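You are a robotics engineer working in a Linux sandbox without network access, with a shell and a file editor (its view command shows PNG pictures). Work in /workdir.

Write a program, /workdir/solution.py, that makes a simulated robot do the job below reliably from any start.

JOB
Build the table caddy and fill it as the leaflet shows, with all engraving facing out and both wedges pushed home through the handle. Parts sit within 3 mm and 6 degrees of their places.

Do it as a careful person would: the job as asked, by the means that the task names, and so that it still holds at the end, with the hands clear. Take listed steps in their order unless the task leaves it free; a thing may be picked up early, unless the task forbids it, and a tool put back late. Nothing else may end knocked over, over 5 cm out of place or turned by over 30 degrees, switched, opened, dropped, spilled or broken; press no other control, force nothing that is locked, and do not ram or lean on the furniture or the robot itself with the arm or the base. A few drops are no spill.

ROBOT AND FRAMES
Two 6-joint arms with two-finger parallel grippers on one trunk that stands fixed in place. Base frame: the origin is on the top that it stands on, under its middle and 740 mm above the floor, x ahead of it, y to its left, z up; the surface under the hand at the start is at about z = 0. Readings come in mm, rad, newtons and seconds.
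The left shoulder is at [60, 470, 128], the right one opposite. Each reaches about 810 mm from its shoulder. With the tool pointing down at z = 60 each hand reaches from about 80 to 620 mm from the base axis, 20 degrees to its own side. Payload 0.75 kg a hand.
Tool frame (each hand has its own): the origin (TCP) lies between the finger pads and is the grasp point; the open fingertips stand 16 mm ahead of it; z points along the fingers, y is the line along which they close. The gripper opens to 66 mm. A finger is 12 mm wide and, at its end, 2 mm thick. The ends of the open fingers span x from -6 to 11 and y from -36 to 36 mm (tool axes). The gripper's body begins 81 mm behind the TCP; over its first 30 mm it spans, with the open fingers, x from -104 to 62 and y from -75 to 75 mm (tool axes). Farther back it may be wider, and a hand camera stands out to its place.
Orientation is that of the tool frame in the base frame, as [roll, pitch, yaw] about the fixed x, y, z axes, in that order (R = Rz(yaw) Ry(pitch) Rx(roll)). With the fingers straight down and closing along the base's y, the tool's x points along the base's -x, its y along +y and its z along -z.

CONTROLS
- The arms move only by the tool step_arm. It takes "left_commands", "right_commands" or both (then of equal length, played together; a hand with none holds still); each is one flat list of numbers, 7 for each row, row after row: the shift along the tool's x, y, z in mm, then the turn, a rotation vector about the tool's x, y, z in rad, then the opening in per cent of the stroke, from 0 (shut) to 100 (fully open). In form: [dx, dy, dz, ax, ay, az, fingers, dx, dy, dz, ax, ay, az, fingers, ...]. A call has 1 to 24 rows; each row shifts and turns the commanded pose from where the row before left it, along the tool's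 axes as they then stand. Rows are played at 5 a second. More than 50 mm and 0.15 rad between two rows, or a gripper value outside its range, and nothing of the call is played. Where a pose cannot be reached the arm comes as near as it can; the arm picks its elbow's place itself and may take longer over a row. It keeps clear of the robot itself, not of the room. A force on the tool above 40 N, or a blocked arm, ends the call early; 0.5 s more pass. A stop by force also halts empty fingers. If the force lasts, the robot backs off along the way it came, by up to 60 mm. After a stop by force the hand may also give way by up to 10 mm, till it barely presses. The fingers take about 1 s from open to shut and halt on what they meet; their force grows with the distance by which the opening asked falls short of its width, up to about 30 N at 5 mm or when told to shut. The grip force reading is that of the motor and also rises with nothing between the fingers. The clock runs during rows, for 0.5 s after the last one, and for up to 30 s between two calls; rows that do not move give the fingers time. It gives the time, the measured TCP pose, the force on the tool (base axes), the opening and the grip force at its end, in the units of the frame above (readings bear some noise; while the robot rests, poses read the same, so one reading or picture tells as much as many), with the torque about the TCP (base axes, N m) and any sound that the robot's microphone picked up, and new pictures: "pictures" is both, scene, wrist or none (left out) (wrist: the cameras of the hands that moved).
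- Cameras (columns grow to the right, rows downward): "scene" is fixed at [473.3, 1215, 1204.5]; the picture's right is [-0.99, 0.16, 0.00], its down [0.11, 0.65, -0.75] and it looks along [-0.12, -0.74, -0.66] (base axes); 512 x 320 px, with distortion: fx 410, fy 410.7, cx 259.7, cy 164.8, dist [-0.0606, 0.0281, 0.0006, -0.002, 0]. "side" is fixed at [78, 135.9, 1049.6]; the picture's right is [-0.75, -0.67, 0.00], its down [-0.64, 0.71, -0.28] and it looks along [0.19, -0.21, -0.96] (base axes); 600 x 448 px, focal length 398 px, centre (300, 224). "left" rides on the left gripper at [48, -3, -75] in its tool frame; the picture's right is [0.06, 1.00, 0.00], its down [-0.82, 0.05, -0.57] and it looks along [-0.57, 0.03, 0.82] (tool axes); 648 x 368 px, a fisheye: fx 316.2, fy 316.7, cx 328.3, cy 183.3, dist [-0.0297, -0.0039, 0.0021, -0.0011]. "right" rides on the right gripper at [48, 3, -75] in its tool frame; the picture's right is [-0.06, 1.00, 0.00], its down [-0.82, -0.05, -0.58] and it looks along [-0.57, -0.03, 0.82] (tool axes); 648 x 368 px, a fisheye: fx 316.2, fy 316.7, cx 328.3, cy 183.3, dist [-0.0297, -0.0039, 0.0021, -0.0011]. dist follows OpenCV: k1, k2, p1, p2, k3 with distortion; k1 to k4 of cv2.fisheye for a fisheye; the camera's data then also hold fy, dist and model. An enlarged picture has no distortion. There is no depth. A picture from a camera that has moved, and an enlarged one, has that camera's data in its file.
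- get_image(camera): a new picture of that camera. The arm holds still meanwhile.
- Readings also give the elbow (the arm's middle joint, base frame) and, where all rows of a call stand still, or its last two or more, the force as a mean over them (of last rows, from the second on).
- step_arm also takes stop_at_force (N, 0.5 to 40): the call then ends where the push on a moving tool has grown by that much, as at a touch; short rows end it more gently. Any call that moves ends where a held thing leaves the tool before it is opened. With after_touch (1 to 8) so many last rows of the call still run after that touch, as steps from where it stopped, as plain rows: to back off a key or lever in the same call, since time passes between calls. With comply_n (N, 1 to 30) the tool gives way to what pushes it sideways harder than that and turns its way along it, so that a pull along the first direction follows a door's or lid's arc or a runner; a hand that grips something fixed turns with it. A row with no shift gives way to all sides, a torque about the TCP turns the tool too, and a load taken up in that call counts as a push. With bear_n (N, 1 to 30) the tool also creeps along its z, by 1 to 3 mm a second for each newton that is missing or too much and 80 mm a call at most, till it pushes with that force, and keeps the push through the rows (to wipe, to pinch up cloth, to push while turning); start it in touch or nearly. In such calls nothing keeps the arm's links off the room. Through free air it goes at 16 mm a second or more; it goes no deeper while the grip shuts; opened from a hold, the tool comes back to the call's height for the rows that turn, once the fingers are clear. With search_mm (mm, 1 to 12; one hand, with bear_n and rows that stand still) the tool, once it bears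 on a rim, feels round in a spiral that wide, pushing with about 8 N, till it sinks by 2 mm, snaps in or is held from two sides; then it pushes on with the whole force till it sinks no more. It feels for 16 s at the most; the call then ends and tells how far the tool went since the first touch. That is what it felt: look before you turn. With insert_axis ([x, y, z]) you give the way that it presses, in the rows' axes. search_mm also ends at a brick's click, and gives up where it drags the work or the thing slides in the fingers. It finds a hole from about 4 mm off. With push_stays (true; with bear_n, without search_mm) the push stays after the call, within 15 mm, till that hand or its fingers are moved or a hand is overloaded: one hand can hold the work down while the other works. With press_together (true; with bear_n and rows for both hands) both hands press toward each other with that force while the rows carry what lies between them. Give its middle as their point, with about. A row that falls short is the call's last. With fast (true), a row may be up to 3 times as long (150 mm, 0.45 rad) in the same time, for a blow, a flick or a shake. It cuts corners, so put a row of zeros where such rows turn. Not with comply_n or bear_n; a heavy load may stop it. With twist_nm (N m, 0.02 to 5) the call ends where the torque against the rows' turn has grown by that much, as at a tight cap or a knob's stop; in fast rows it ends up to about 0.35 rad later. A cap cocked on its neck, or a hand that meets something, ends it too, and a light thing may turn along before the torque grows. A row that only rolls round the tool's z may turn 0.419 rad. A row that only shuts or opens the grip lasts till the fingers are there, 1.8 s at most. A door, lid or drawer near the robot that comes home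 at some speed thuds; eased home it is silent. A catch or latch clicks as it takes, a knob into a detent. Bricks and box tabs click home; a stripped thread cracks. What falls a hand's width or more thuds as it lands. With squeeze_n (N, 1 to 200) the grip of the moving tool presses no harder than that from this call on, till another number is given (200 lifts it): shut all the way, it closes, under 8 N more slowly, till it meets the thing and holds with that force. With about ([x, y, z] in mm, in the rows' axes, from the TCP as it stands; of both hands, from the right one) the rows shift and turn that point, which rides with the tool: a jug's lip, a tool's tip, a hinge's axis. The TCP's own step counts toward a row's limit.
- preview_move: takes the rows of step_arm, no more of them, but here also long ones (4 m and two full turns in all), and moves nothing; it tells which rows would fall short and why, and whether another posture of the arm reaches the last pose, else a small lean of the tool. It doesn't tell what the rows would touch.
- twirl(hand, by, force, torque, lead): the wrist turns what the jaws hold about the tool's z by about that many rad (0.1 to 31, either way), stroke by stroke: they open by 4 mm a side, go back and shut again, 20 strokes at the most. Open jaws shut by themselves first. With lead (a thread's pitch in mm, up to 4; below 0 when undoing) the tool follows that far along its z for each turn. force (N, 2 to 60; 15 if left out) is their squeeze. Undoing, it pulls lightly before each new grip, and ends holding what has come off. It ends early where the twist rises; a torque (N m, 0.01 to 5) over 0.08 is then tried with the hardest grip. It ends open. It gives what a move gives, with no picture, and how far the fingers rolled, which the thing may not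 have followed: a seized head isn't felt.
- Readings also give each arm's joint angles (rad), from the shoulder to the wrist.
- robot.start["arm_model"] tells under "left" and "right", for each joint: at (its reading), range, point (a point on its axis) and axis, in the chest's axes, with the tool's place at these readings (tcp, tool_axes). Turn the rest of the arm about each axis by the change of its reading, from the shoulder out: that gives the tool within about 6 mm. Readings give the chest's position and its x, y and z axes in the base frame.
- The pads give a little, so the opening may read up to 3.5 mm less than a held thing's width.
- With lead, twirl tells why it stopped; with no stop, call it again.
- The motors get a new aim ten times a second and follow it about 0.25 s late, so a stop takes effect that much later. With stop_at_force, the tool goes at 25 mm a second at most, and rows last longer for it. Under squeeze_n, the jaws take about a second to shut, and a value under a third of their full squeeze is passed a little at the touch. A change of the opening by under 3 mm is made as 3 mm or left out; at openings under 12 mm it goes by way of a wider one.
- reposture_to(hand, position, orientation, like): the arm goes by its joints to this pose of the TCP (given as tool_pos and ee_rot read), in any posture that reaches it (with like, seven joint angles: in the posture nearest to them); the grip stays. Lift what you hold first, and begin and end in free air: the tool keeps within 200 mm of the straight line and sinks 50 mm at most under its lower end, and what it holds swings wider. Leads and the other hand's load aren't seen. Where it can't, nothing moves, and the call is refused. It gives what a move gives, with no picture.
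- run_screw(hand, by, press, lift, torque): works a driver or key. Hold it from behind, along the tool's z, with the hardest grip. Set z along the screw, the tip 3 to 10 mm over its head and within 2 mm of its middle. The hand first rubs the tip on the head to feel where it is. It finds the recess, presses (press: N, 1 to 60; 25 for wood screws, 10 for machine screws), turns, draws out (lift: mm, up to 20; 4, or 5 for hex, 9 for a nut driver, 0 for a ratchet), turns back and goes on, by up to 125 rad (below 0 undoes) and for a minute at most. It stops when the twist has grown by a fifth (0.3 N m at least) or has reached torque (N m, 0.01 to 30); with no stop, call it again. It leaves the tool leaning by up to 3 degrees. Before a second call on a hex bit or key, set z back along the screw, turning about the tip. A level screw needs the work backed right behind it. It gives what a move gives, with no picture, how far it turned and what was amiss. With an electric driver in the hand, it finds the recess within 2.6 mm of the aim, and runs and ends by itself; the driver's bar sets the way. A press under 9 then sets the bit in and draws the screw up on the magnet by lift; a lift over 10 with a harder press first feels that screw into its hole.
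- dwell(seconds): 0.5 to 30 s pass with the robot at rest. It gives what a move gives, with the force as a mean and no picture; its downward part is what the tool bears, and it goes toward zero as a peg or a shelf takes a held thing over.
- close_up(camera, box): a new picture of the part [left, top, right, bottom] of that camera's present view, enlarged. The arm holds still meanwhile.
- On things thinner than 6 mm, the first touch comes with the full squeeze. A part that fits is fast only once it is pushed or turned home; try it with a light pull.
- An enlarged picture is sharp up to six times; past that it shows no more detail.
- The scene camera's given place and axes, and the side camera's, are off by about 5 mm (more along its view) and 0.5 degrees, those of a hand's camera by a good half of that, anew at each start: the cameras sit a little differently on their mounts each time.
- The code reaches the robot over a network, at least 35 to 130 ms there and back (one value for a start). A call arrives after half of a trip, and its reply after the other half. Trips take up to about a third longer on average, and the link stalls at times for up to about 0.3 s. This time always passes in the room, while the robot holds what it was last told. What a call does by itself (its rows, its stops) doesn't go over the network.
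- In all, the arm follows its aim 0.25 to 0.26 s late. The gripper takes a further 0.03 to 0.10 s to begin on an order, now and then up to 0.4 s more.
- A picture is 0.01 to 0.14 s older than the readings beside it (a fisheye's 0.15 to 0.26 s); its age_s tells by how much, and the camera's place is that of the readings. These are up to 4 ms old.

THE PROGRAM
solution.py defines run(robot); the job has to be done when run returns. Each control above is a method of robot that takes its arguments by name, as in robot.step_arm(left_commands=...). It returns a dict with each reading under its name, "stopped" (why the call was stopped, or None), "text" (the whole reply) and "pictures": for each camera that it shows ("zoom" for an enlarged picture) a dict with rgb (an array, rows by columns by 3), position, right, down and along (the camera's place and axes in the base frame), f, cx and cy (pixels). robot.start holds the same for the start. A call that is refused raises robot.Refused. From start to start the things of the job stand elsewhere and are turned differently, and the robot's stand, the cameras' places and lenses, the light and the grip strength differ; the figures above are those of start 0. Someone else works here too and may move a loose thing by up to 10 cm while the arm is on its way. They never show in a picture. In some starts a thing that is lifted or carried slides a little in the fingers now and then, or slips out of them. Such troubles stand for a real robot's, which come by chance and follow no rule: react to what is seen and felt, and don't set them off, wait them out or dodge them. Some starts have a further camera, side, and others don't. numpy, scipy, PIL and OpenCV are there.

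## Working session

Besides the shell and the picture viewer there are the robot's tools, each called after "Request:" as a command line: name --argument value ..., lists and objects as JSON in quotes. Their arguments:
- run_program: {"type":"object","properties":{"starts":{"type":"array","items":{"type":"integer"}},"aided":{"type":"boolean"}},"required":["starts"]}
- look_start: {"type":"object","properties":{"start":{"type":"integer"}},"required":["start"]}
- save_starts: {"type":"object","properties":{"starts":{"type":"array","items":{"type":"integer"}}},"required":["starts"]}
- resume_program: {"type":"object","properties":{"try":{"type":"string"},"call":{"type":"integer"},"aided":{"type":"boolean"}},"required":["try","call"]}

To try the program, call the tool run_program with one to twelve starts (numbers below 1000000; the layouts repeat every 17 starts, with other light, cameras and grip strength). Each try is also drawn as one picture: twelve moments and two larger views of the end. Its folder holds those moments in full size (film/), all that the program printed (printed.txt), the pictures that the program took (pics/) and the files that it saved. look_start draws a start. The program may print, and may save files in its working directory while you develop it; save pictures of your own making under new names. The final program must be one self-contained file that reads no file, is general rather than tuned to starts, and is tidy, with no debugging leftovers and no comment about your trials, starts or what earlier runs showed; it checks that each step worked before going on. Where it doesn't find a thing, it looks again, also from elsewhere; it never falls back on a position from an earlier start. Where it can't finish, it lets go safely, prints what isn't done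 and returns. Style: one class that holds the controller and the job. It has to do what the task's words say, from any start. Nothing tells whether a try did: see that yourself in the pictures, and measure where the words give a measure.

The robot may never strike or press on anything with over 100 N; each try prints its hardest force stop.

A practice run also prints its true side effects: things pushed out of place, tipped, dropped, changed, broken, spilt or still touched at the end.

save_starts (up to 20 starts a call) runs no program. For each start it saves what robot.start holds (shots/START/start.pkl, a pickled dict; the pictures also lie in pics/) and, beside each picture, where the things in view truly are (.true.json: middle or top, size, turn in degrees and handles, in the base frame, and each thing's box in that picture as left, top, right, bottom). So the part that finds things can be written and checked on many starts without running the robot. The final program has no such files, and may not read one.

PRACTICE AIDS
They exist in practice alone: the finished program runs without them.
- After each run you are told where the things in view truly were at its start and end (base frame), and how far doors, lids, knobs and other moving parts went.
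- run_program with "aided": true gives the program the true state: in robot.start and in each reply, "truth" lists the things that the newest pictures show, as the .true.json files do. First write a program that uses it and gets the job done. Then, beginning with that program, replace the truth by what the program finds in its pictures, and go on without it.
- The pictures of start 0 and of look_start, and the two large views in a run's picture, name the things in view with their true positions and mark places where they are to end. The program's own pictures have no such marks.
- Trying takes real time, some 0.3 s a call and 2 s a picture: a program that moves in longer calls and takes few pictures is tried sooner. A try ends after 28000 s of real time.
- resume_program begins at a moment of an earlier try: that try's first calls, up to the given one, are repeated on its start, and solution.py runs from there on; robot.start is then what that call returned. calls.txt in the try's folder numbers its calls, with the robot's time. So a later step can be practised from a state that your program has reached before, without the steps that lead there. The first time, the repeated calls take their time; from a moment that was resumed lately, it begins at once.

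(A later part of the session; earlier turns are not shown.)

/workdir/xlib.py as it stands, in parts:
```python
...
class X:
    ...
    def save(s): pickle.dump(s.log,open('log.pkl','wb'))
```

View /workdir/runs/073_start166/film.png

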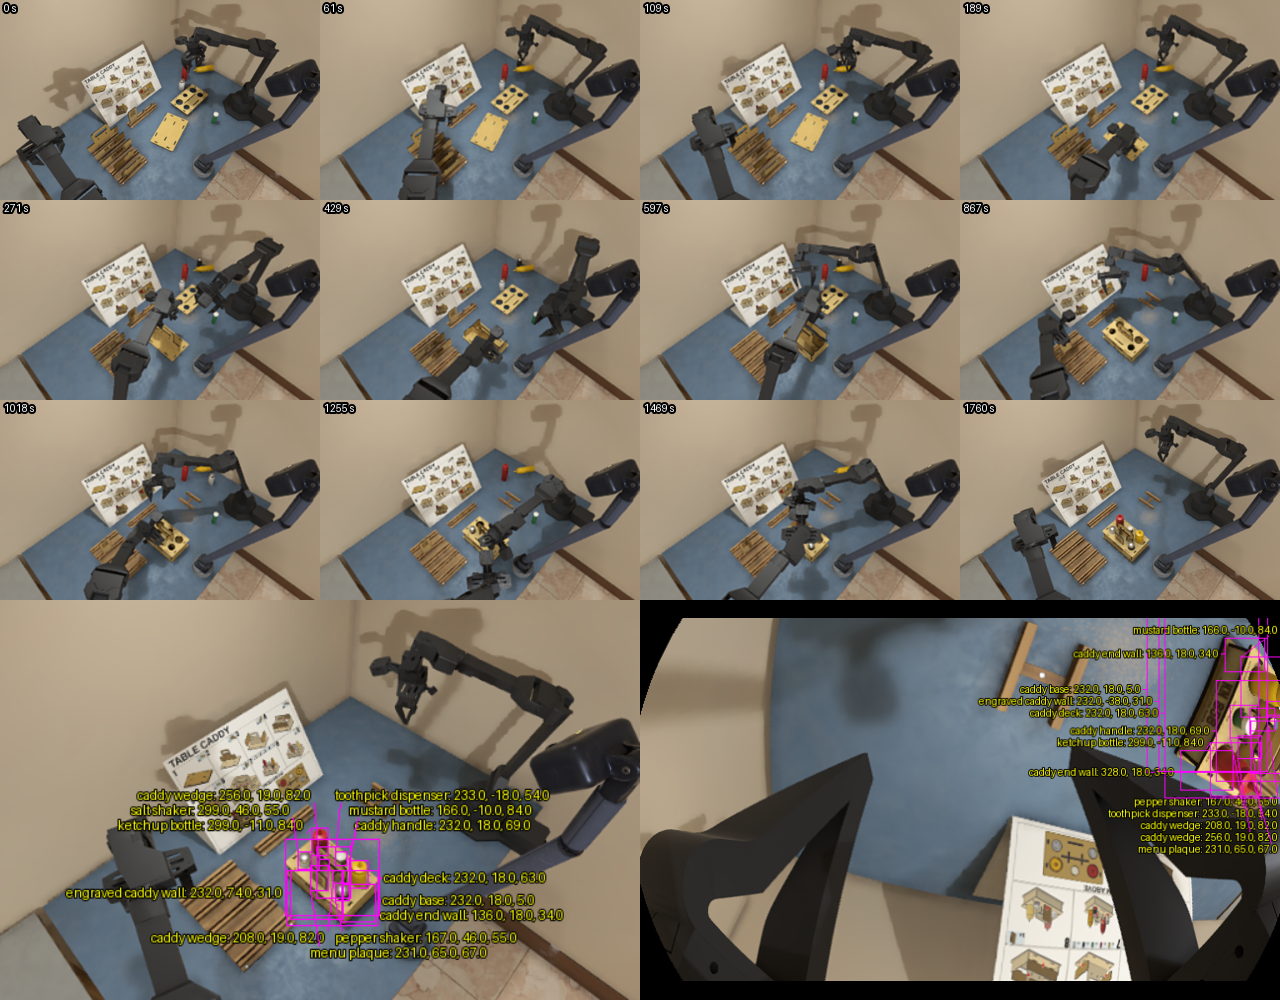

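Request:
run_program --starts '[172,173,174,175,176,177]'

```text
start 172: the program ran to its end; ended at 2362 s after 1208 calls; force stops 0; side effects: none; picture: runs/074_start172/film.png
truly, at the start (base frame, mm): caddy base middle [246.0, -108.0, 5.0], turned 177.0 degrees; caddy end wall middle [240.0, 245.0, 40.0], turned -90.0 degrees; engraved caddy wall middle [350.0, 245.0, 37.0], turned -90.0 degrees; caddy end wall middle [295.0, 245.0, 40.0], turned -90.0 degrees; engraved caddy wall middle [405.0, 245.0, 37.0], turned -90.0 degrees; caddy handle middle [460.0, 245.0, 75.0], turned -90.0 degrees; ketchup bottle middle [427.0, -200.0, 73.0], turned 3.0 degrees; mustard bottle middle [447.0, -294.0, 73.0], turned -135.0 degrees; salt shaker middle [198.0, -488.0, 44.0], turned 79.0 degrees; pepper shaker middle [519.0, -356.0, 44.0], turned -3.0 degrees; toothpick dispenser middle [553.0, -485.0, 44.0], turned -138.0 degrees; caddy deck middle [261.0, -254.0, 22.0], turned -103.0 degrees; caddy wedge middle [445.0, -37.0, 24.0], turned -90.0 degrees; caddy wedge middle [445.0, -102.0, 24.0], turned -90.0 degrees; menu plaque middle [445.0, 50.0, 64.0], turned -90.0 degrees; caddy leaflet middle [609.0, 30.0, 133.0], turned -89.0 degrees
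truly, at the end (base frame, mm): caddy base middle [224.0, 21.0, 5.0], turned -180.0 degrees; caddy end wall middle [320.0, 21.0, 34.0], turned -90.0 degrees; engraved caddy wall middle [224.0, -35.0, 31.0], turned 0.0 degrees; caddy end wall middle [128.0, 20.0, 34.0], turned -90.0 degrees; engraved caddy wall middle [223.0, 76.0, 31.0], turned -180.0 degrees; caddy handle middle [223.0, 20.0, 69.0], turned 0.0 degrees; ketchup bottle middle [291.0, -9.0, 84.0], turned 104.0 degrees; mustard bottle middle [158.0, -9.0, 84.0], turned -101.0 degrees; salt shaker middle [290.0, 47.0, 55.0], turned 136.0 degrees; pepper shaker middle [158.0, 47.0, 55.0], turned 148.0 degrees; toothpick dispenser middle [224.0, -16.0, 54.0], turned -41.0 degrees; caddy deck middle [223.0, 20.0, 63.0], turned -180.0 degrees; caddy wedge middle [200.0, 21.0, 82.0], turned -90.0 degrees; caddy wedge middle [248.0, 21.0, 82.0], turned -89.0 degrees; menu plaque middle [223.0, 67.0, 67.0], turned 180.0 degrees

start 173: the program ran to its end; ended at 1910 s after 999 calls; force stops 0; side effects: none; picture: runs/074_start173/film.png
truly, at the start (base frame, mm): caddy base middle [194.0, -79.0, 5.0], turned -29.0 degrees; caddy end wall middle [190.0, 195.0, 40.0], turned -90.0 degrees; engraved caddy wall middle [300.0, 195.0, 37.0], turned -90.0 degrees; caddy end wall middle [245.0, 195.0, 40.0], turned -90.0 degrees; engraved caddy wall middle [355.0, 195.0, 37.0], turned -90.0 degrees; caddy handle middle [410.0, 195.0, 75.0], turned -90.0 degrees; ketchup bottle middle [201.0, -594.0, 73.0], turned -132.0 degrees; mustard bottle middle [383.0, -552.0, 73.0], turned 131.0 degrees; salt shaker middle [566.0, -514.0, 44.0], turned 27.0 degrees; pepper shaker middle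 [414.0, -239.0, 44.0], turned 66.0 degrees; toothpick dispenser middle [531.0, -310.0, 44.0], turned -9.0 degrees; caddy deck middle [265.0, -340.0, 23.0], turned -90.0 degrees; caddy wedge middle [395.0, -87.0, 24.0], turned -90.0 degrees; caddy wedge middle [395.0, -152.0, 24.0], turned -90.0 degrees; menu plaque middle [395.0, 0.0, 64.0], turned -90.0 degrees; folded orange t-shirt middle [279.0, 833.0, 52.0], turned -90.0 degrees
truly, at the end (base frame, mm): caddy base middle [217.0, 14.0, 5.0], turned -1.0 degrees; caddy end wall middle [313.0, 12.0, 34.0], turned -91.0 degrees; engraved caddy wall middle [216.0, -42.0, 31.0], turned -1.0 degrees; caddy end wall middle [121.0, 16.0, 34.0], turned -91.0 degrees; engraved caddy wall middle [218.0, 70.0, 31.0], turned 179.0 degrees; caddy handle middle [217.0, 14.0, 69.0], turned -1.0 degrees; ketchup bottle middle [283.0, -17.0, 84.0], turned -54.0 degrees; mustard bottle middle [151.0, -14.0, 84.0], turned -163.0 degrees; salt shaker middle [284.0, 40.0, 55.0], turned 71.0 degrees; pepper shaker middle [152.0, 43.0, 55.0], turned 142.0 degrees; toothpick dispenser middle [215.0, -22.0, 54.0], turned 71.0 degrees; caddy deck middle [217.0, 14.0, 63.0], turned 179.0 degrees; caddy wedge middle [193.0, 16.0, 82.0], turned -91.0 degrees; caddy wedge middle [241.0, 15.0, 82.0], turned -91.0 degrees; menu plaque middle [218.0, 61.0, 67.0], turned 179.0 degrees

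start 174: the program ran to its end; ended at 1859 s after 1029 calls; force stops 0; side effects: none; picture: runs/074_start174/film.png
truly, at the start (base frame, mm): caddy base middle [196.0, 42.0, 5.0], turned -44.0 degrees; caddy end wall middle [240.0, 245.0, 40.0], turned -90.0 degrees; engraved caddy wall middle [350.0, 245.0, 37.0], turned -90.0 degrees; caddy end wall middle [295.0, 245.0, 40.0], turned -90.0 degrees; engraved caddy wall middle [405.0, 245.0, 37.0], turned -90.0 degrees; caddy handle middle [460.0, 245.0, 75.0], turned -90.0 degrees; ketchup bottle middle [431.0, -168.0, 73.0], turned 90.0 degrees; mustard bottle middle [440.0, -569.0, 73.0], turned -69.0 degrees; salt shaker middle [469.0, -442.0, 44.0], turned 102.0 degrees; pepper shaker middle [592.0, -287.0, 44.0], turned 18.0 degrees; toothpick dispenser middle [239.0, -550.0, 44.0], turned -49.0 degrees; caddy deck middle [315.0, -290.0, 23.0], turned -90.0 degrees; caddy wedge middle [445.0, -37.0, 24.0], turned -90.0 degrees; caddy wedge middle [445.0, -102.0, 24.0], turned -90.0 degrees; menu plaque middle [445.0, 50.0, 64.0], turned -90.0 degrees; caddy leaflet middle [601.0, 1.0, 133.0], turned -94.0 degrees
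truly, at the end (base frame, mm): caddy base middle [217.0, 14.0, 5.0], turned 0.0 degrees; caddy end wall middle [313.0, 14.0, 34.0], turned -90.0 degrees; engraved caddy wall middle [216.0, -42.0, 31.0], turned 0.0 degrees; caddy end wall middle [121.0, 15.0, 34.0], turned -90.0 degrees; engraved caddy wall middle [217.0, 70.0, 31.0], turned 180.0 degrees; caddy handle middle [216.0, 14.0, 69.0], turned 0.0 degrees; ketchup bottle middle [283.0, -15.0, 84.0], turned -179.0 degrees; mustard bottle middle [150.0, -15.0, 84.0], turned 107.0 degrees; salt shaker middle [283.0, 41.0, 55.0], turned 139.0 degrees; pepper shaker middle [152.0, 42.0, 55.0], turned -122.0 degrees; toothpick dispenser middle [217.0, -21.0, 54.0], turned 72.0 degrees; caddy deck middle [216.0, 14.0, 63.0], turned 180.0 degrees; caddy wedge middle [192.0, 15.0, 82.0], turned -90.0 degrees; caddy wedge middle [240.0, 15.0, 82.0], turned -90.0 degrees; menu plaque middle [217.0, 61.0, 67.0], turned 180.0 degrees

start 175: the program ran to its end; ended at 2039 s after 1074 calls; force stops 0; side effects: none; picture: runs/074_start175/film.png
truly, at the start (base frame, mm): caddy base middle [150.0, -31.0, 5.0], turned 93.0 degrees; caddy end wall middle [240.0, 245.0, 40.0], turned -90.0 degrees; engraved caddy wall middle [350.0, 245.0, 37.0], turned -90.0 degrees; caddy end wall middle [295.0, 245.0, 40.0], turned -90.0 degrees; engraved caddy wall middle [405.0, 245.0, 37.0], turned -90.0 degrees; caddy handle middle [460.0, 245.0, 75.0], turned -90.0 degrees; ketchup bottle middle [584.0, -405.0, 73.0], turned 20.0 degrees; mustard bottle middle [277.0, 60.0, 73.0], turned 72.0 degrees; salt shaker middle [546.0, -254.0, 44.0], turned 37.0 degrees; pepper shaker middle [423.0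, -436.0, 44.0], turned -69.0 degrees; toothpick dispenser middle [276.0, -485.0, 44.0], turned 117.0 degrees; caddy deck middle [315.0, -290.0, 23.0], turned -90.0 degrees; caddy wedge middle [445.0, -37.0, 24.0], turned -90.0 degrees; caddy wedge middle [445.0, -102.0, 24.0], turned -90.0 degrees; menu plaque middle [445.0, 50.0, 64.0], turned -90.0 degrees; caddy leaflet middle [608.0, 6.0, 133.0], turned -92.0 degrees
truly, at the end (base frame, mm): caddy base middle [217.0, 9.0, 5.0], turned 180.0 degrees; caddy end wall middle [313.0, 8.0, 34.0], turned -91.0 degrees; engraved caddy wall middle [216.0, -47.0, 31.0], turned -1.0 degrees; caddy end wall middle [121.0, 10.0, 34.0], turned -90.0 degrees; engraved caddy wall middle [217.0, 65.0, 31.0], turned 180.0 degrees; caddy handle middle [217.0, 9.0, 69.0], turned 0.0 degrees; ketchup bottle middle [284.0, -20.0, 84.0], turned 128.0 degrees; mustard bottle middle [151.0, -20.0, 84.0], turned 72.0 degrees; salt shaker middle [284.0, 36.0, 55.0], turned -20.0 degrees; pepper shaker middle [152.0, 36.0, 55.0], turned 72.0 degrees; toothpick dispenser middle [216.0, -27.0, 54.0], turned -156.0 degrees; caddy deck middle [217.0, 9.0, 63.0], turned 180.0 degrees; caddy wedge middle [193.0, 10.0, 82.0], turned -91.0 degrees; caddy wedge middle [241.0, 10.0, 82.0], turned -91.0 degrees; menu plaque middle [217.0, 56.0, 67.0], turned 180.0 degrees

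start 176: the program ran to its end; ended at 1932 s after 1038 calls; force stops 0; side effects: none; picture: runs/074_start176/film.png
truly, at the start (base frame, mm): caddy base middle [195.0, -42.0, 5.0], turned -95.0 degrees; caddy end wall middle [240.0, 245.0, 40.0], turned -90.0 degrees; engraved caddy wall middle [350.0, 245.0, 37.0], turned -90.0 degrees; caddy end wall middle [295.0, 245.0, 40.0], turned -90.0 degrees; engraved caddy wall middle [405.0, 245.0, 37.0], turned -90.0 degrees; caddy handle middle [460.0, 245.0, 75.0], turned -90.0 degrees; ketchup bottle middle [337.0, 15.0, 73.0], turned 16.0 degrees; mustard bottle middle [365.0, 97.0, 73.0], turned 63.0 degrees; salt shaker middle [209.0, -469.0, 44.0], turned 28.0 degrees; pepper shaker middle [490.0, -248.0, 44.0], turned 155.0 degrees; toothpick dispenser middle [349.0, -578.0, 44.0], turned -80.0 degrees; caddy deck middle [315.0, -290.0, 23.0], turned -90.0 degrees; caddy wedge middle [445.0, -37.0, 24.0], turned -90.0 degrees; caddy wedge middle [445.0, -102.0, 24.0], turned -90.0 degrees; menu plaque middle [445.0, 50.0, 64.0], turned -90.0 degrees; caddy leaflet middle [607.0, 18.0, 133.0], turned -92.0 degrees
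truly, at the end (base frame, mm): caddy base middle [229.0, 17.0, 5.0], turned -179.0 degrees; caddy end wall middle [325.0, 19.0, 34.0], turned -89.0 degrees; engraved caddy wall middle [230.0, -39.0, 31.0], turned 1.0 degrees; caddy end wall middle [133.0, 15.0, 34.0], turned -89.0 degrees; engraved caddy wall middle [228.0, 73.0, 31.0], turned -179.0 degrees; caddy handle middle [229.0, 17.0, 69.0], turned 1.0 degrees; ketchup bottle middle [296.0, -11.0, 84.0], turned -158.0 degrees; mustard bottle middle [164.0, -14.0, 84.0], turned 67.0 degrees; salt shaker middle [295.0, 45.0, 55.0], turned -107.0 degrees; pepper shaker middle [163.0, 42.0, 55.0], turned -69.0 degrees; toothpick dispenser middle [231.0, -21.0, 54.0], turned 139.0 degrees; caddy deck middle [229.0, 17.0, 63.0], turned -179.0 degrees; caddy wedge middle [205.0, 17.0, 82.0], turned -89.0 degrees; caddy wedge middle [253.0, 18.0, 82.0], turned -89.0 degrees; menu plaque middle [228.0, 64.0, 67.0], turned -179.0 degrees

start 177: the program ran to its end; ended at 2007 s after 1106 calls; force stops 0; side effects: none; picture: runs/074_start177/film.png
truly, at the start (base frame, mm): caddy base middle [195.0, 27.0, 5.0], turned -22.0 degrees; caddy end wall middle [240.0, 295.0, 40.0], turned -90.0 degrees; engraved caddy wall middle [350.0, 295.0, 37.0], turned -90.0 degrees; caddy end wall middle [295.0, 295.0, 40.0], turned -90.0 degrees; engraved caddy wall middle [405.0, 295.0, 37.0], turned -90.0 degrees; caddy handle middle [460.0, 295.0, 75.0], turned -90.0 degrees; ketchup bottle middle [631.0, -218.0, 73.0], turned 4.0 degrees; mustard bottle middle [393.0, -60.0, 73.0], turned 88.0 degrees; salt shaker middle [488.0, -155.0, 44.0], turned -13.0 degrees; pepper shaker middle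 [195.0, -204.0, 44.0], turned -85.0 degrees; toothpick dispenser middle [413.0, -338.0, 44.0], turned -73.0 degrees; caddy deck middle [315.0, -240.0, 23.0], turned -90.0 degrees; caddy wedge middle [445.0, 13.0, 24.0], turned -90.0 degrees; caddy wedge middle [445.0, -52.0, 24.0], turned -90.0 degrees; menu plaque middle [445.0, 100.0, 64.0], turned -90.0 degrees; caddy leaflet middle [604.0, 106.0, 133.0], turned -92.0 degrees
truly, at the end (base frame, mm): caddy base middle [218.0, 12.0, 5.0], turned 0.0 degrees; caddy end wall middle [314.0, 11.0, 34.0], turned -90.0 degrees; engraved caddy wall middle [218.0, -44.0, 31.0], turned 0.0 degrees; caddy end wall middle [122.0, 12.0, 34.0], turned -90.0 degrees; engraved caddy wall middle [218.0, 68.0, 31.0], turned 180.0 degrees; caddy handle middle [218.0, 11.0, 69.0], turned 0.0 degrees; ketchup bottle middle [286.0, -18.0, 84.0], turned 81.0 degrees; mustard bottle middle [152.0, -18.0, 84.0], turned 105.0 degrees; salt shaker middle [284.0, 38.0, 55.0], turned 29.0 degrees; pepper shaker middle [154.0, 39.0, 55.0], turned -11.0 degrees; toothpick dispenser middle [219.0, -25.0, 54.0], turned 3.0 degrees; caddy deck middle [218.0, 11.0, 63.0], turned 180.0 degrees; caddy wedge middle [194.0, 12.0, 82.0], turned -90.0 degrees; caddy wedge middle [242.0, 12.0, 82.0], turned -90.0 degrees; menu plaque middle [218.0, 58.0, 67.0], turned 180.0 degrees; caddy leaflet middle [604.0, 106.0, 133.0], turned -92.0 degrees
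```

```bash
cd /workdir && cmp solution.py v/solution_073.py && echo same && ls runs | grep -E '^07[34]' && for f in runs/073_*/printed.txt runs/074_*/printed.txt; do echo "== $f"; cat $f; done; ls runs/074_start172; for d in runs/073_* runs/074_*; do echo $d $(wc -l < $d/calls.txt) $(tail -1 $d/calls.txt | cut -c1-80); done
```

```text
same
073_start166
073_start167
073_start168
073_start169
073_start170
073_start171
074_start172
074_start173
074_start174
074_start175
074_start176
074_start177
== runs/073_start166/printed.txt
== runs/073_start167/printed.txt
== runs/073_start168/printed.txt
== runs/073_start169/printed.txt
== runs/073_start170/printed.txt
== runs/073_start171/printed.txt
== runs/074_start172/printed.txt
== runs/074_start173/printed.txt
== runs/074_start174/printed.txt
== runs/074_start175/printed.txt
== runs/074_start176/printed.txt
== runs/074_start177/printed.txt
calls.txt
film
film.png
pics
printed.txt
solution.py
runs/073_start166 959 959 1760.0 s step_arm
runs/073_start167 1047 1047 1898.1 s step_arm
runs/073_start168 1006 1006 1932.4 s step_arm
runs/073_start169 1022 1022 1922.2 s step_arm
runs/073_start170 960 960 1752.2 s step_arm
runs/073_start171 964 964 1762.5 s step_arm
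runs/074_start172 1208 1208 2361.6 s step_arm
runs/074_start173 999 999 1909.7 s step_arm
runs/074_start174 1029 1029 1859.2 s step_arm
runs/074_start175 1074 1074 2038.9 s step_arm
runs/074_start176 1038 1038 1931.8 s step_arm
runs/074_start177 1106 1106 2007.0 s step_arm
```

View /workdir/runs/074_start172/film.png

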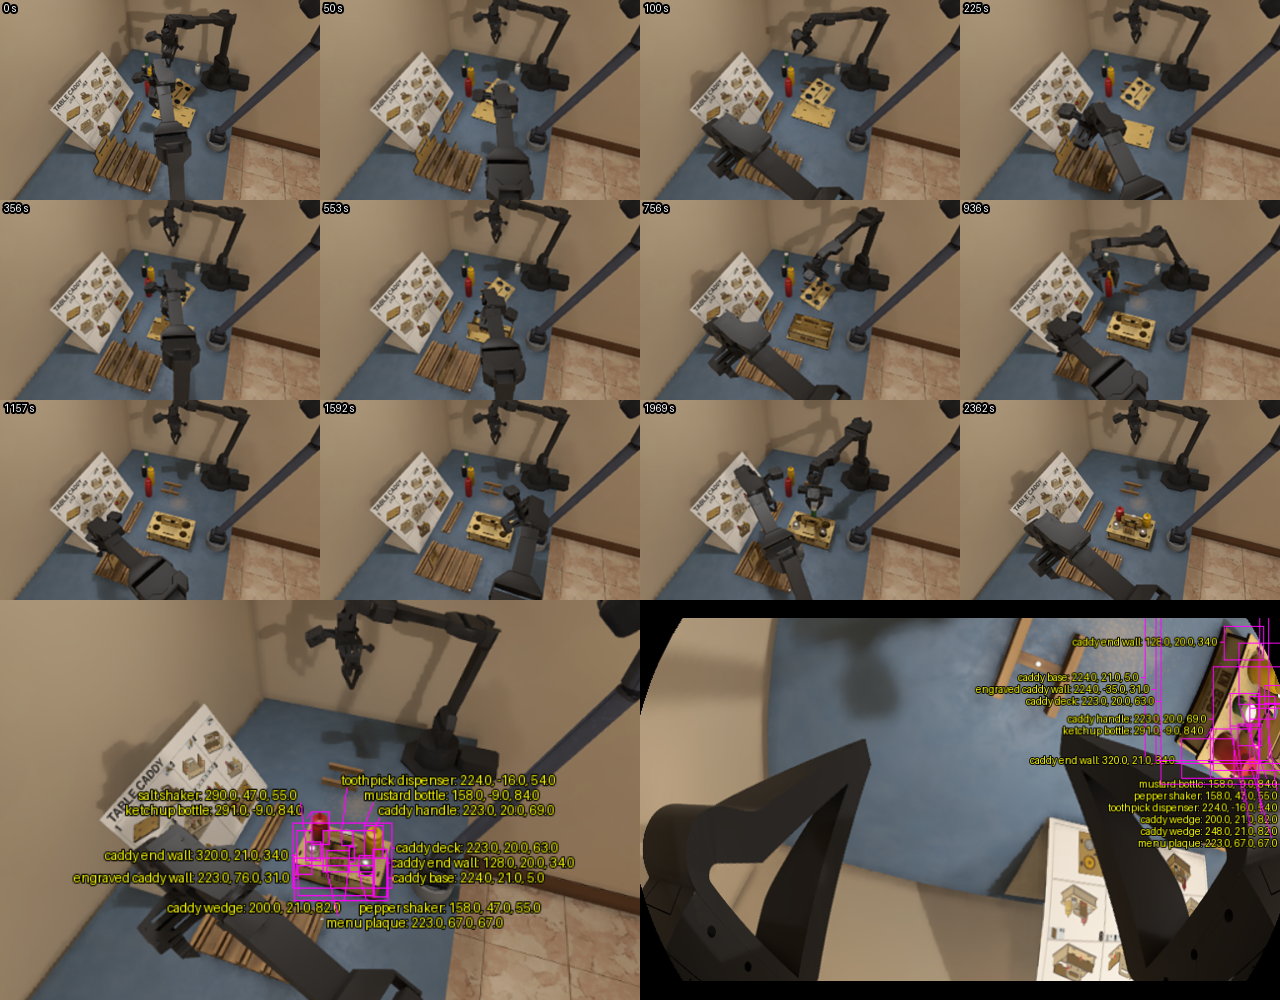

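```bash
cd /workdir && ls runs/074_start172/film; ls runs/074_start172/pics | wc -l; ls runs/074_start172/pics | sed -n '1,12p'; awk '$2>1000 && $2<1750' runs/074_start172/calls.txt | awk '{print $4}' | sort | uniq -c; awk '$2>1000 && $2<1750' runs/074_start172/calls.txt | sed -n '1p;$p'; grep -n "    def " solution.py | sed -n '1,200p' | awk '{print $1,$3}' | cut -d'(' -f1 | tr '\n' ' '
```

```text
00_0s.png
01_50s.png
02_100s.png
03_225s.png
04_356s.png
05_553s.png
06_756s.png
07_936s.png
08_1157s.png
09_1592s.png
10_1969s.png
11_2362s.png
702
000_left.json
000_left.png
000_right.json
000_right.png
000_scene.json
000_scene.png
000_side.json
000_side.png
005_right.json
005_right.png
008_right.json
008_right.png
     69 close_up
      4 get_image
      8 reposture_to
    272 step_arm
521 1001.7 s step_arm
873 1744.9 s close_up
853: __init__ 876: reserve 885: put 890: relative 893: loosen 898: unsettle 909: take 916: note 929: true_joints 933: where 942: sway 954: arm 959: visible_edges 991: relate 1006: rough_fit 1042: fit 1078: snap 1094: match 1114: outline 1120: motor_joints 1125: reach 1131: carried 1136: scene 1141: obstacles 1149: body 1154: clearance 1162: room_at 1166: raised 1175: route 1183: free 1187: between 1190: joined 1221: command 1226: play 1252: realign 1263: travel 1284: room 1287: lift_clear 1294: open_wide 1300: park 1304: trimmed 1308: slide 1314: ease 1325: run_in 1335: miss 1341: settle 1352: correct 1357: dipped 1363: grip 1369: viewpoint 1374: watch 1395: look 1400: near 1406: choose_grasp 1414: room 1443: approach 1447: look 1453: hover 1468: close_on 1476: holds 1480: let_go 1488: seize 1497: pick 1503: meeting 1525: hand_over 1547: ways_out 1561: drag 1565: free 1583: make_room 1594: rescue 1598: option 1622: tool_for 1626: seat 1631: offset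 1635: focus 1638: observe 1647: inspect 1658: enter 1669: advanced 1674: hover 1680: lead 1683: dip 1703: short_of 1707: within 1712: sink 1721: lower 1725: seat 1728: passes 1738: set_in 1746: look 1751: seat 1754: above 1770: leave 1777: set_down 1781: place 1797: visit 1808: scan 1818: scan_more 1828: by_outline 1833: score 1839: by_colour 1846: score 1855: refine 1868: search_fallen 1888: plausible 1902: search 1922: suppose 1929: forget 1933: study 1940: both_ways 1950: orient 1958: confirm 1964: confirm_fallen 1969: find 1987: face 2001: check 2015: locate 2025: confirm_racks 2036: confirm_leaflet 2046: calibrate 2060: survey 2082: loose_condiments 2085: in_the_way 2090: free_spots 2100: fetch 2121: persist 2138: put_aside 2140: step 2150: rack_plaque 2152: step 2163: lose 2173: recover 2191: put_back 2212: base_way 2226: slide_base 2253: at_home 2265: install 2269: step 2291: do_job 
```

```bash
cd /workdir && python3 - <<'E'
import glob,os,re
from PIL import Image, ImageDraw
d='runs/074_start172'
T={int(l.split()[0]):float(l.split()[1]) for l in open(d+'/calls.txt')}
fs=[f for f in sorted(glob.glob(d+'/pics/*.png')) if 1040<T.get(int(os.path.basename(f).split('_')[0]),0)<1680]
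print(len(fs))
sel=[fs[int(i*(len(fs)-1)/35)] for i in range(36)]
W,H=320,190
im=Image.new('RGB',(W*6,H*6))
for i,f in enumerate(sel):
    p=Image.open(f).convert('RGB'); p.thumbnail((W,H))
    n=int(os.path.basename(f).split('_')[0])
    ImageDraw.Draw(p).text((3,3),f"{os.path.basename(f)} {T[n]:.0f}s",fill=(255,255,0))
    im.paste(p,((i%6)*W,(i//6)*H))
im.save('/tmp/sheet172.png')
E
sed -n 2121,2137p solution.py; sed -n 2163,2212p solution.py; sed -n 2265,2316p solution.py
```

```text
43
    def persist(self, name, step):
        """Finds a thing and does a step with it until that has worked, and clears up after each mishap."""
        trouble = None
        while self.tries[name] < 12:
            self.tries[name] += 1
            try:
                if trouble:
                    self.recover()
                    if name in self.missing:
                        self.forget(name, self.where(name))
                self.locate(name)
                if step():
                    return
            except self.troubles as error:
                trouble = error
        raise RuntimeError(trouble or f"the {name} isn't in its place")

    def lose(self, name):
        """Takes a thing that has left the fingers to be in a rest that it was close over, or else to have fallen."""
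        way = HANDLING[name].gates[0].level / 2 * HANDLING[name].back
        if span(self.relative(name, "base"), ON_BASE[name] @ shift(*way)) < np.linalg.norm(way) + 40:
            self.put(name, ON_BASE[name] @ shift(*way / 2), spread(*np.abs(way) * 0.7 + 1, 2, 2, 2), "base")
        elif span(self.where(name), shift(z=20) @ self.source) < 40:
            self.suppose(name, self.source)
        else:
            self.forget(name, self.where(name))

    def recover(self):
        """Frees both hands. What is still held goes back to a rest, and what has fallen has to be found again."""
        for hand in HANDS:
            for name in self.carried(hand):
                if not self.holds(hand):
                    self.lose(name)
                elif name in WEDGES and self.within(name, self.seat(name), 20):  # It would lift the handle.
                    self.leave(name, "base")
        for hand in HANDS:
            if self.opening[hand] == 0 and not self.carried(hand):
                self.realign(hand)
                self.let_go(hand)
            elif self.room(hand) < MARGIN / 2:
                self.realign(hand)
                self.slide(hand, self.where(hand) @ shift(z=-30), 6)
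        for name in self.carried("left") + self.carried("right"):
            self.put_back(name)

    def put_back(self, name):
        """Stands a held thing on the table or in its rack, or else lays it down where there is room."""
        hand = self.things[name].parent
        self.park(OTHER[hand])
        self.lift_clear(hand)
        body, scene = self.body(hand), self.obstacles(hand)
        if name in CONDIMENTS:
            spots = [spot @ spin for spot in self.free_spots(name) for spin in HANDLING[name].twins]
            rooms = [min(self.room_at(hand, self.tool_for(name, shift(z=20) @ T), body, scene), 15) for T in spots]
            if max(rooms) > 10:
                return self.set_down(name, spots[np.argmax(rooms)])
        if name in IN_RACK and any(self.grasp[hand] is grasp for grasp in HANDLING[name].grasps):
            return self.set_down(name, SPARE_SLOT if name == "plaque" else IN_RACK[name], "racks")
        spots = lattice(range(150, 520, 40), range(-450, 250, 40), [body.points[:, 2].max() + 40])
        above = max((shift(*spot) @ turn("z", self.random.uniform(-180, 180)) @ DOWN for spot in spots),
                    key=lambda T: self.room_at(hand, shift(z=-15) @ T, body, scene) - abs(T[1, 3]) / 100)
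        self.travel(hand, above)
        self.ease(hand, shift(z=-42) @ above)
        self.forget(name, self.where(name))
        self.let_go(hand)

    def base_way(self):
    def install(self, name):
        """Brings a part to its place in the caddy, unless it is there."""
        how = HANDLING[name]

        def step():
            limit = 4 if name in CONDIMENTS else min(1 + self.tries[name] / 5, 2.2)
            if name in WEDGES and self.things[name].parent is None and self.within(name, self.seat(name), 23):
                self.put(name, self.relative(name, "base"), spread(0.5, 0.5, 0.5, 1, 0.3, 1), "base")
            entered = self.things[name].parent == "base" and span(self.relative(name, "base"), ON_BASE[name]) < 140
            if entered and self.at_home(name, limit):
                return True
            self.locate("base")
            _, grasp, twin = self.choose_grasp(how.hand, name, how.grasps if entered else [], self.where(name), None)
            if grasp:
                self.park(OTHER[how.hand])
                self.seize(how.hand, name, grasp, twin)
            elif self.fetch(name, [self.seat(name)]) is None:
                if name in CONDIMENTS:
                    self.put_aside(name)
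                    return False
                self.rescue(name, self.seat(name))
            self.set_in(name, bool(grasp))
            return self.at_home(name, limit)

        self.persist(name, step)

    def do_job(self):
        """Builds and fills the caddy in the leaflet's order."""
        left = list(ORDER)
        try:
            self.survey()
            self.persist("base", self.slide_base)
            while left:
                if left[0] == WEDGES[0]:
                    self.rack_plaque()
                if left[0] in (CONDIMENTS[0], "plaque"):  # A wedge can work loose.
                    for name in WEDGES:
                        self.install(name)
                self.install(left[0])
                del left[0]
                if not left and self.tries["plaque"] < 7 and not all(self.at_home(name, 2) for name in WEDGES):
                    left = [*WEDGES, "plaque"]
        except self.troubles as trouble:
            print(f"Stopped, since {trouble}. Not in place: {', '.join(left)}.")
        for step in (self.recover, lambda: self.park("left"), lambda: self.park("right")):
            try:
                step()
            except self.troubles as trouble:
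                print(f"The hands aren't clear, since {trouble}.")

def run(robot):
    CaddyJob(robot).do_job()
```

View /tmp/sheet172.png

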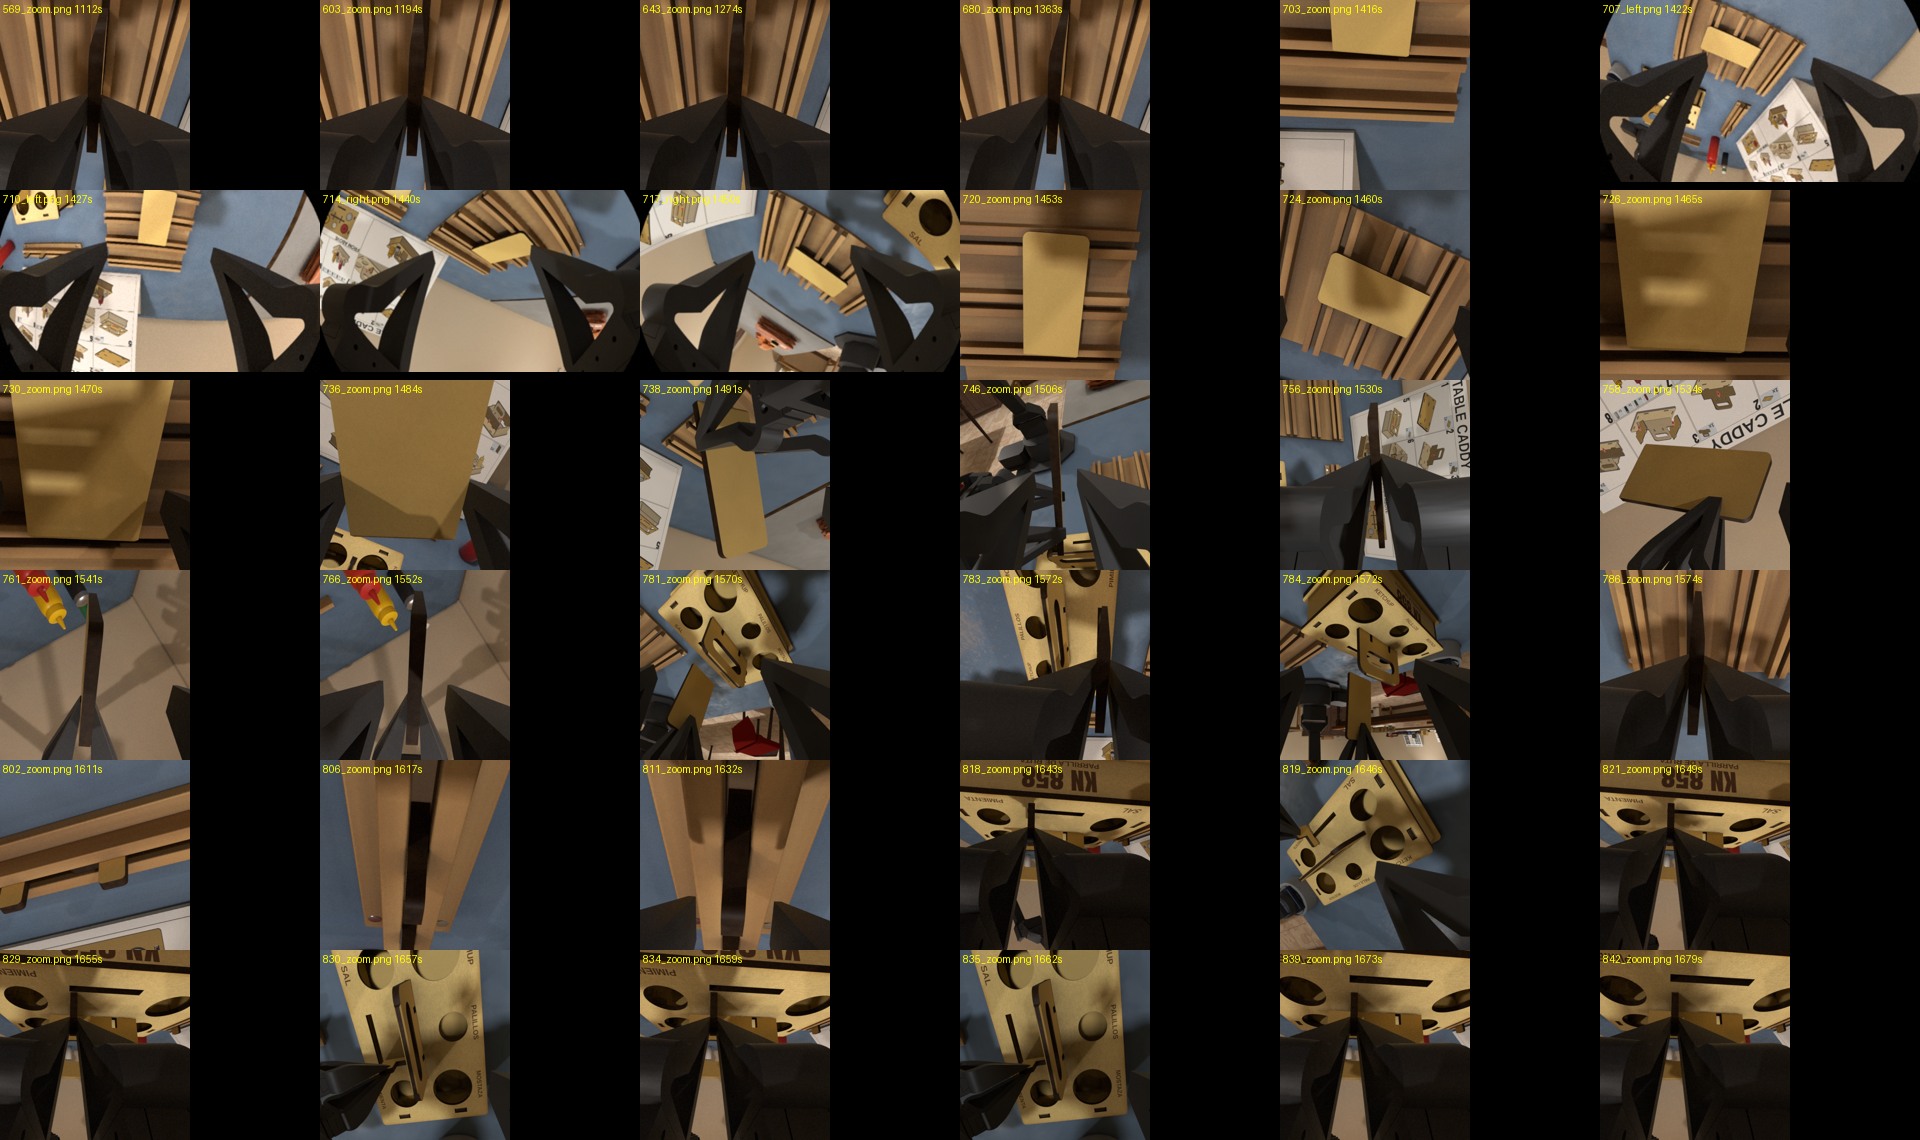

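```bash
cd /workdir && python3 - <<'E'
import glob,os
for d in sorted(glob.glob('runs/07[34]_*')):
    L=[l.split() for l in open(d+'/calls.txt')]
    g=[(int(l[0]),round(float(l[1]))) for l in L if l[3]=='get_image']
    z=sum(l[3]=='close_up' for l in L)
    print(d,len(L),'zooms',z,'late full views:',[x for x in g if x[1]>200])
E
sed -n 1868,1921p solution.py; sed -n 2150,2162p solution.py
```

```text
runs/073_start166 959 zooms 301 late full views: []
runs/073_start167 1047 zooms 324 late full views: []
runs/073_start168 1006 zooms 312 late full views: []
runs/073_start169 1022 zooms 322 late full views: []
runs/073_start170 960 zooms 302 late full views: []
runs/073_start171 964 zooms 308 late full views: []
runs/074_start172 1208 zooms 330 late full views: [(648, 1283), (650, 1288), (654, 1297), (657, 1303)]
runs/074_start173 999 zooms 312 late full views: []
runs/074_start174 1029 zooms 326 late full views: []
runs/074_start175 1074 zooms 319 late full views: []
runs/074_start176 1038 zooms 316 late full views: []
runs/074_start177 1106 zooms 344 late full views: []
    def search_fallen(self, name, last, wrong):
        """Searches for a thing around its last pose, however it may lie, lean or be caught upright."""
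        shape, count, noise, uniform = SHAPES[name], 27000, self.random.standard_t, self.random.uniform
        if shape.flat:
            score, headings = self.by_outline(name, shape), heading(last[:3, 0]) + 20 * noise(1.5, count)
            tilts = np.clip(uniform(-40, 220, count), 0, 180)
        else:
            score, headings = self.by_colour(name, ["racks", "base", "deck", *IN_RACK]), uniform(0, 360, count)
            tilts = np.clip(uniform(-30, 150, count), 0, 90)
        angles = np.c_[headings, noise(1, count) * self.random.choice([2, 2, 20], count), tilts + 3 * noise(3, count)]
        R, origin = Rotation.from_euler("ZYX", angles, True).as_matrix(), apply(last, shape.middle) * [1, 1, 0]
        moves, caught = np.clip(45 * noise(4, (count, 3)), -240, 240), slice(count // 3)
        R[caught] = last[:3, :3] @ Rotation.from_rotvec(noise(2, (count // 3, 3)) * [0.05, 0.04, 0.12]).as_matrix()
        moves[caught] = moves[caught] * [0.4, 0.25, 0.25] @ last[:3, :3].T
        middles, planes = origin + moves * [1, 1, 0], gather(TABLE + self.scene([name])).planes
        probes = np.vstack([shape.points[::4], shape.covered]) - shape.middle
        middles[:, 2] = shape.thick / 2 * np.abs(R[:, 2, 2]) + rest_heights(
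            planes, probes @ R.transpose(0, 2, 1) + middles[:, None])
        middles[caught, 2] -= np.maximum(uniform(-60, 60, count // 3), 0)

        def plausible(R, middles, step):
            scores = score(R, middles, step)
            if shape.flat:
                scores += 0.2 - np.linalg.norm(middles - origin, axis=1) / 1500
                ranks = np.argsort(-scores)
                scores[ranks[500:]] = -1
                for k in ranks[:500]:
                    depth = -distances(planes, middles[k] + probes[::2] @ R[k].T).min()
                    scores[k] -= max(depth - 3 - step / 2, 0) / 6
            return scores

        best, T = self.refine(shape, plausible, R, middles, spread(1, 1, 0.7, 1.2, 0.6, 0.6), wrong)
        return best, T @ FLIP[0] if name == "deck" and T[2, 2] < 0 else T

    def search(self, name, wrong):
        """Searches for a thing that rests on the table, but for wrong places. Gives the best score and pose."""
        shape, screens = SHAPES[name], gather(self.scene([name, *self.carried(name)])).planes
        swing, count = np.pi if name in HANDLING else 0.4, 20000 if name in CONDIMENTS else 6000
        score, results = self.by_colour(name), []
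        for stance in stances(name):
            places = self.random.uniform((20, -720, -swing), (700, 420, swing), (count, 3))
            for step in (20, 12, 8, 5, 3, 2, 1):
                R = Rotation.from_rotvec(places[:, 2:] * Z).as_matrix()
                scores = score(R @ stance[:3, :3], R @ apply(stance, shape.middle) + places * [1, 1, 0], step)
                if shape.profile:
                    scores *= (distances(screens, places * [1, 1, 0] + 22 * Z) > 2) * (0.75 + stance[2, 2] / 4)
                for place in wrong:
                    scores[np.linalg.norm(places[:, :2] - place[:2], axis=1) < 30] = 0
                elite = places[np.argsort(-scores)[:5 * step]]
                places = np.vstack([elite, np.repeat(elite, 30, 0)])
                places[len(elite):] += self.random.normal(size=(30 * len(elite), 3)) * step * [1, 1, 0.01]
            results.append((scores.max(), shift(*elite[0, :2]) @ turn("z", elite[0, 2] / DEG) @ stance))
        return max(results, key=lambda result: result[0])

    def rack_plaque(self):
        """Stands the plaque in a slot that has come free, since it is in the way of the hand with the wedges."""
        def step():
            if self.fetch("plaque", [self.where("racks") @ SPARE_SLOT]) is None:
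                self.rescue("plaque", self.where("racks") @ SPARE_SLOT)
            self.lift_clear("left")
            self.travel("left", self.tool_for("plaque", shift(z=60) @ self.seat("plaque") @ shift(y=WALL)))
            self.inspect("right", "plaque")
            self.set_down("plaque", SPARE_SLOT, "racks")
            return True

        self.persist("plaque", step)
```

```bash
cd /workdir && python3 - <<'E'
import glob,os
for d in sorted(glob.glob('runs/07[34]_*')):
    T={int(l.split()[0]):float(l.split()[1]) for l in open(d+'/calls.txt')}
    fs=[os.path.basename(f) for f in glob.glob(d+'/pics/*.png') if 'zoom' not in f]
    late=sorted((round(T.get(int(f.split('_')[0]),0)),f) for f in fs)
    print(d,[x for x in late if x[0]>150])
E
sed -n 1969,2024p solution.py
```

```text
runs/073_start166 [(160, '070_right.png')]
runs/073_start167 [(153, '067_right.png'), (163, '070_right.png'), (173, '074_right.png'), (227, '099_left.png'), (232, '101_left.png'), (238, '105_right.png'), (244, '107_right.png')]
runs/073_start168 [(162, '070_right.png')]
runs/073_start169 [(161, '067_right.png'), (170, '071_right.png')]
runs/073_start170 [(152, '065_right.png'), (159, '067_right.png'), (169, '071_right.png')]
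runs/073_start171 [(158, '067_right.png'), (166, '070_right.png'), (178, '074_right.png')]
runs/074_start172 [(152, '065_right.png'), (158, '067_right.png'), (168, '071_right.png'), (175, '073_right.png'), (187, '077_right.png'), (1422, '707_left.png'), (1427, '710_left.png'), (1440, '714_right.png'), (1450, '717_right.png')]
runs/074_start173 [(161, '065_right.png'), (167, '068_right.png'), (180, '072_right.png')]
runs/074_start174 [(153, '066_right.png'), (154, '068_right.png'), (165, '072_right.png')]
runs/074_start175 [(163, '071_right.png')]
runs/074_start176 [(152, '069_right.png'), (161, '071_right.png'), (171, '075_right.png')]
runs/074_start177 [(156, '067_right.png'), (162, '070_right.png'), (170, '074_right.png')]
    def find(self, name, confirm, last=None):
        """Searches for a thing and makes sure of it. As long as it isn't found, more of the table is scanned."""
        shape, fallen = SHAPES[name], last is not None and name in self.unsteady
        wrong, self.doubted = self.doubted, []
        for _ in range(12):
            results = [self.search_fallen(name, last, wrong)] if fallen else []
            if not (fallen and shape.flat):
                results = [(0.7 * score, T) for score, T in results] + [self.search(name, wrong)]
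            score, T = max(results, key=lambda result: result[0])
            if score > 0.1:
                if confirm(name, T):
                    return
                wrong = wrong[-4:] + [apply(T, shape.middle)]
            self.forget(name, T if last is None else last)
            for near in (last is not None, fallen and shape.flat):
                self.scan_more(apply(last, shape.middle) if near else None)
        raise RuntimeError(f"the {name} isn't found")

    def face(self, view, name):
        """Turns a plate's model round if the side in view shows that the engraving is on the other."""
        half, bottom, top = ENGRAVED[name]
        T = inv(self.where(view.hand + " camera")) @ self.where(name)
        front = inv(T)[2, 3] > 0
        grid = np.stack(np.meshgrid(np.arange(-half, half, 0.5), np.arange(bottom, top, 0.5),
                                    THICK * (front - 0.5)), -1)[:, :, 0]
        patch = sample(view.rgb, project(view, apply(T, grid))).mean(2).astype(np.uint8)
        ink = np.mean(patch < 0.8 * cv2.dilate(cv2.medianBlur(patch, 5), np.ones((13, 13))))
        if (ink > 0.17) != front and abs(unit(T[:3, 3]) @ T[:3, 2]) > 0.3:
            self.things[name].pose = self.things[name].pose @ screw(self.state[self.slots[name]]) @ FLIP[0]
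            self.reserve(name, spread(0.5, 0.5, 0.5, 1, 0.3, 0.3))
        return ink

    def check(self, name, swing):
        """Looks again at a thing where it should be, and tells whether it is there."""
        self.unsettle(name)
        names, view = {name, *self.carried(name)}, self.study(name, swing, HANDLING[name].hand)
        view = view or self.study(name, swing, OTHER[HANDLING[name].hand])
        if view and name in self.unsteady and self.things[name].parent is None:
            self.orient(view, name)
        shares = self.match(view, self.near(name), True) if view else {}
        if sum(shares.get(part, 0) > 0.68 for part in names) <= len(self.missing & names):
            return False
        if name in ENGRAVED:
            self.face(view, name)
        return True

    def locate(self, name):
        """Makes sure where a thing is: where it was last, or else wherever a new search finds it."""
        last, swings = self.where(name), (30, 55) if name in IN_RACK else (0, 40)
        if last[2, 3] < -100 or not any(self.check(name, swing) for swing in swings):
            self.scans, self.unsteady = [], self.unsteady | {name} - {"base"}
            self.forget(name, last)
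            for hand, swing in itertools.product(HANDS, (-35, 35)):
                self.scan(apply(last, SHAPES[name].middle)[:2], hand, swing)
            self.find(name, self.confirm if name == "base" else self.confirm_fallen, last)
```

```bash
cd /workdir && python3 - <<'E'
import glob,os
from PIL import Image, ImageDraw
d='runs/073_start167'
T={int(l.split()[0]):float(l.split()[1]) for l in open(d+'/calls.txt')}
fs=[f for f in glob.glob(d+'/pics/*.png') if 140<T.get(int(os.path.basename(f).split('_')[0]),0)<320]
fs.sort(key=lambda f:int(os.path.basename(f).split('_')[0]))
fs=[d+'/pics/000_scene.png']+fs
print(len(fs), os.listdir(d+'/film'))
sel=[fs[int(i*(len(fs)-1)/23)] for i in range(24)] if len(fs)>24 else fs
W,H=320,200
im=Image.new('RGB',(W*6,H*4))
for i,f in enumerate(sel):
    p=Image.open(f).convert('RGB'); p.thumbnail((W,H))
    n=int(os.path.basename(f).split('_')[0])
    ImageDraw.Draw(p).text((3,3),f"{os.path.basename(f)} {T.get(n,0):.0f}s",fill=(255,255,0))
    im.paste(p,((i%6)*W,(i//6)*H))
im.save('/tmp/sheet167.png')
E
```

```text
22 ['03_173s.png', '07_894s.png', '09_1293s.png', '08_1107s.png', '06_687s.png', '01_57s.png', '00_0s.png', '05_447s.png', '02_115s.png', '11_1898s.png', '04_286s.png', '10_1592s.png']
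```

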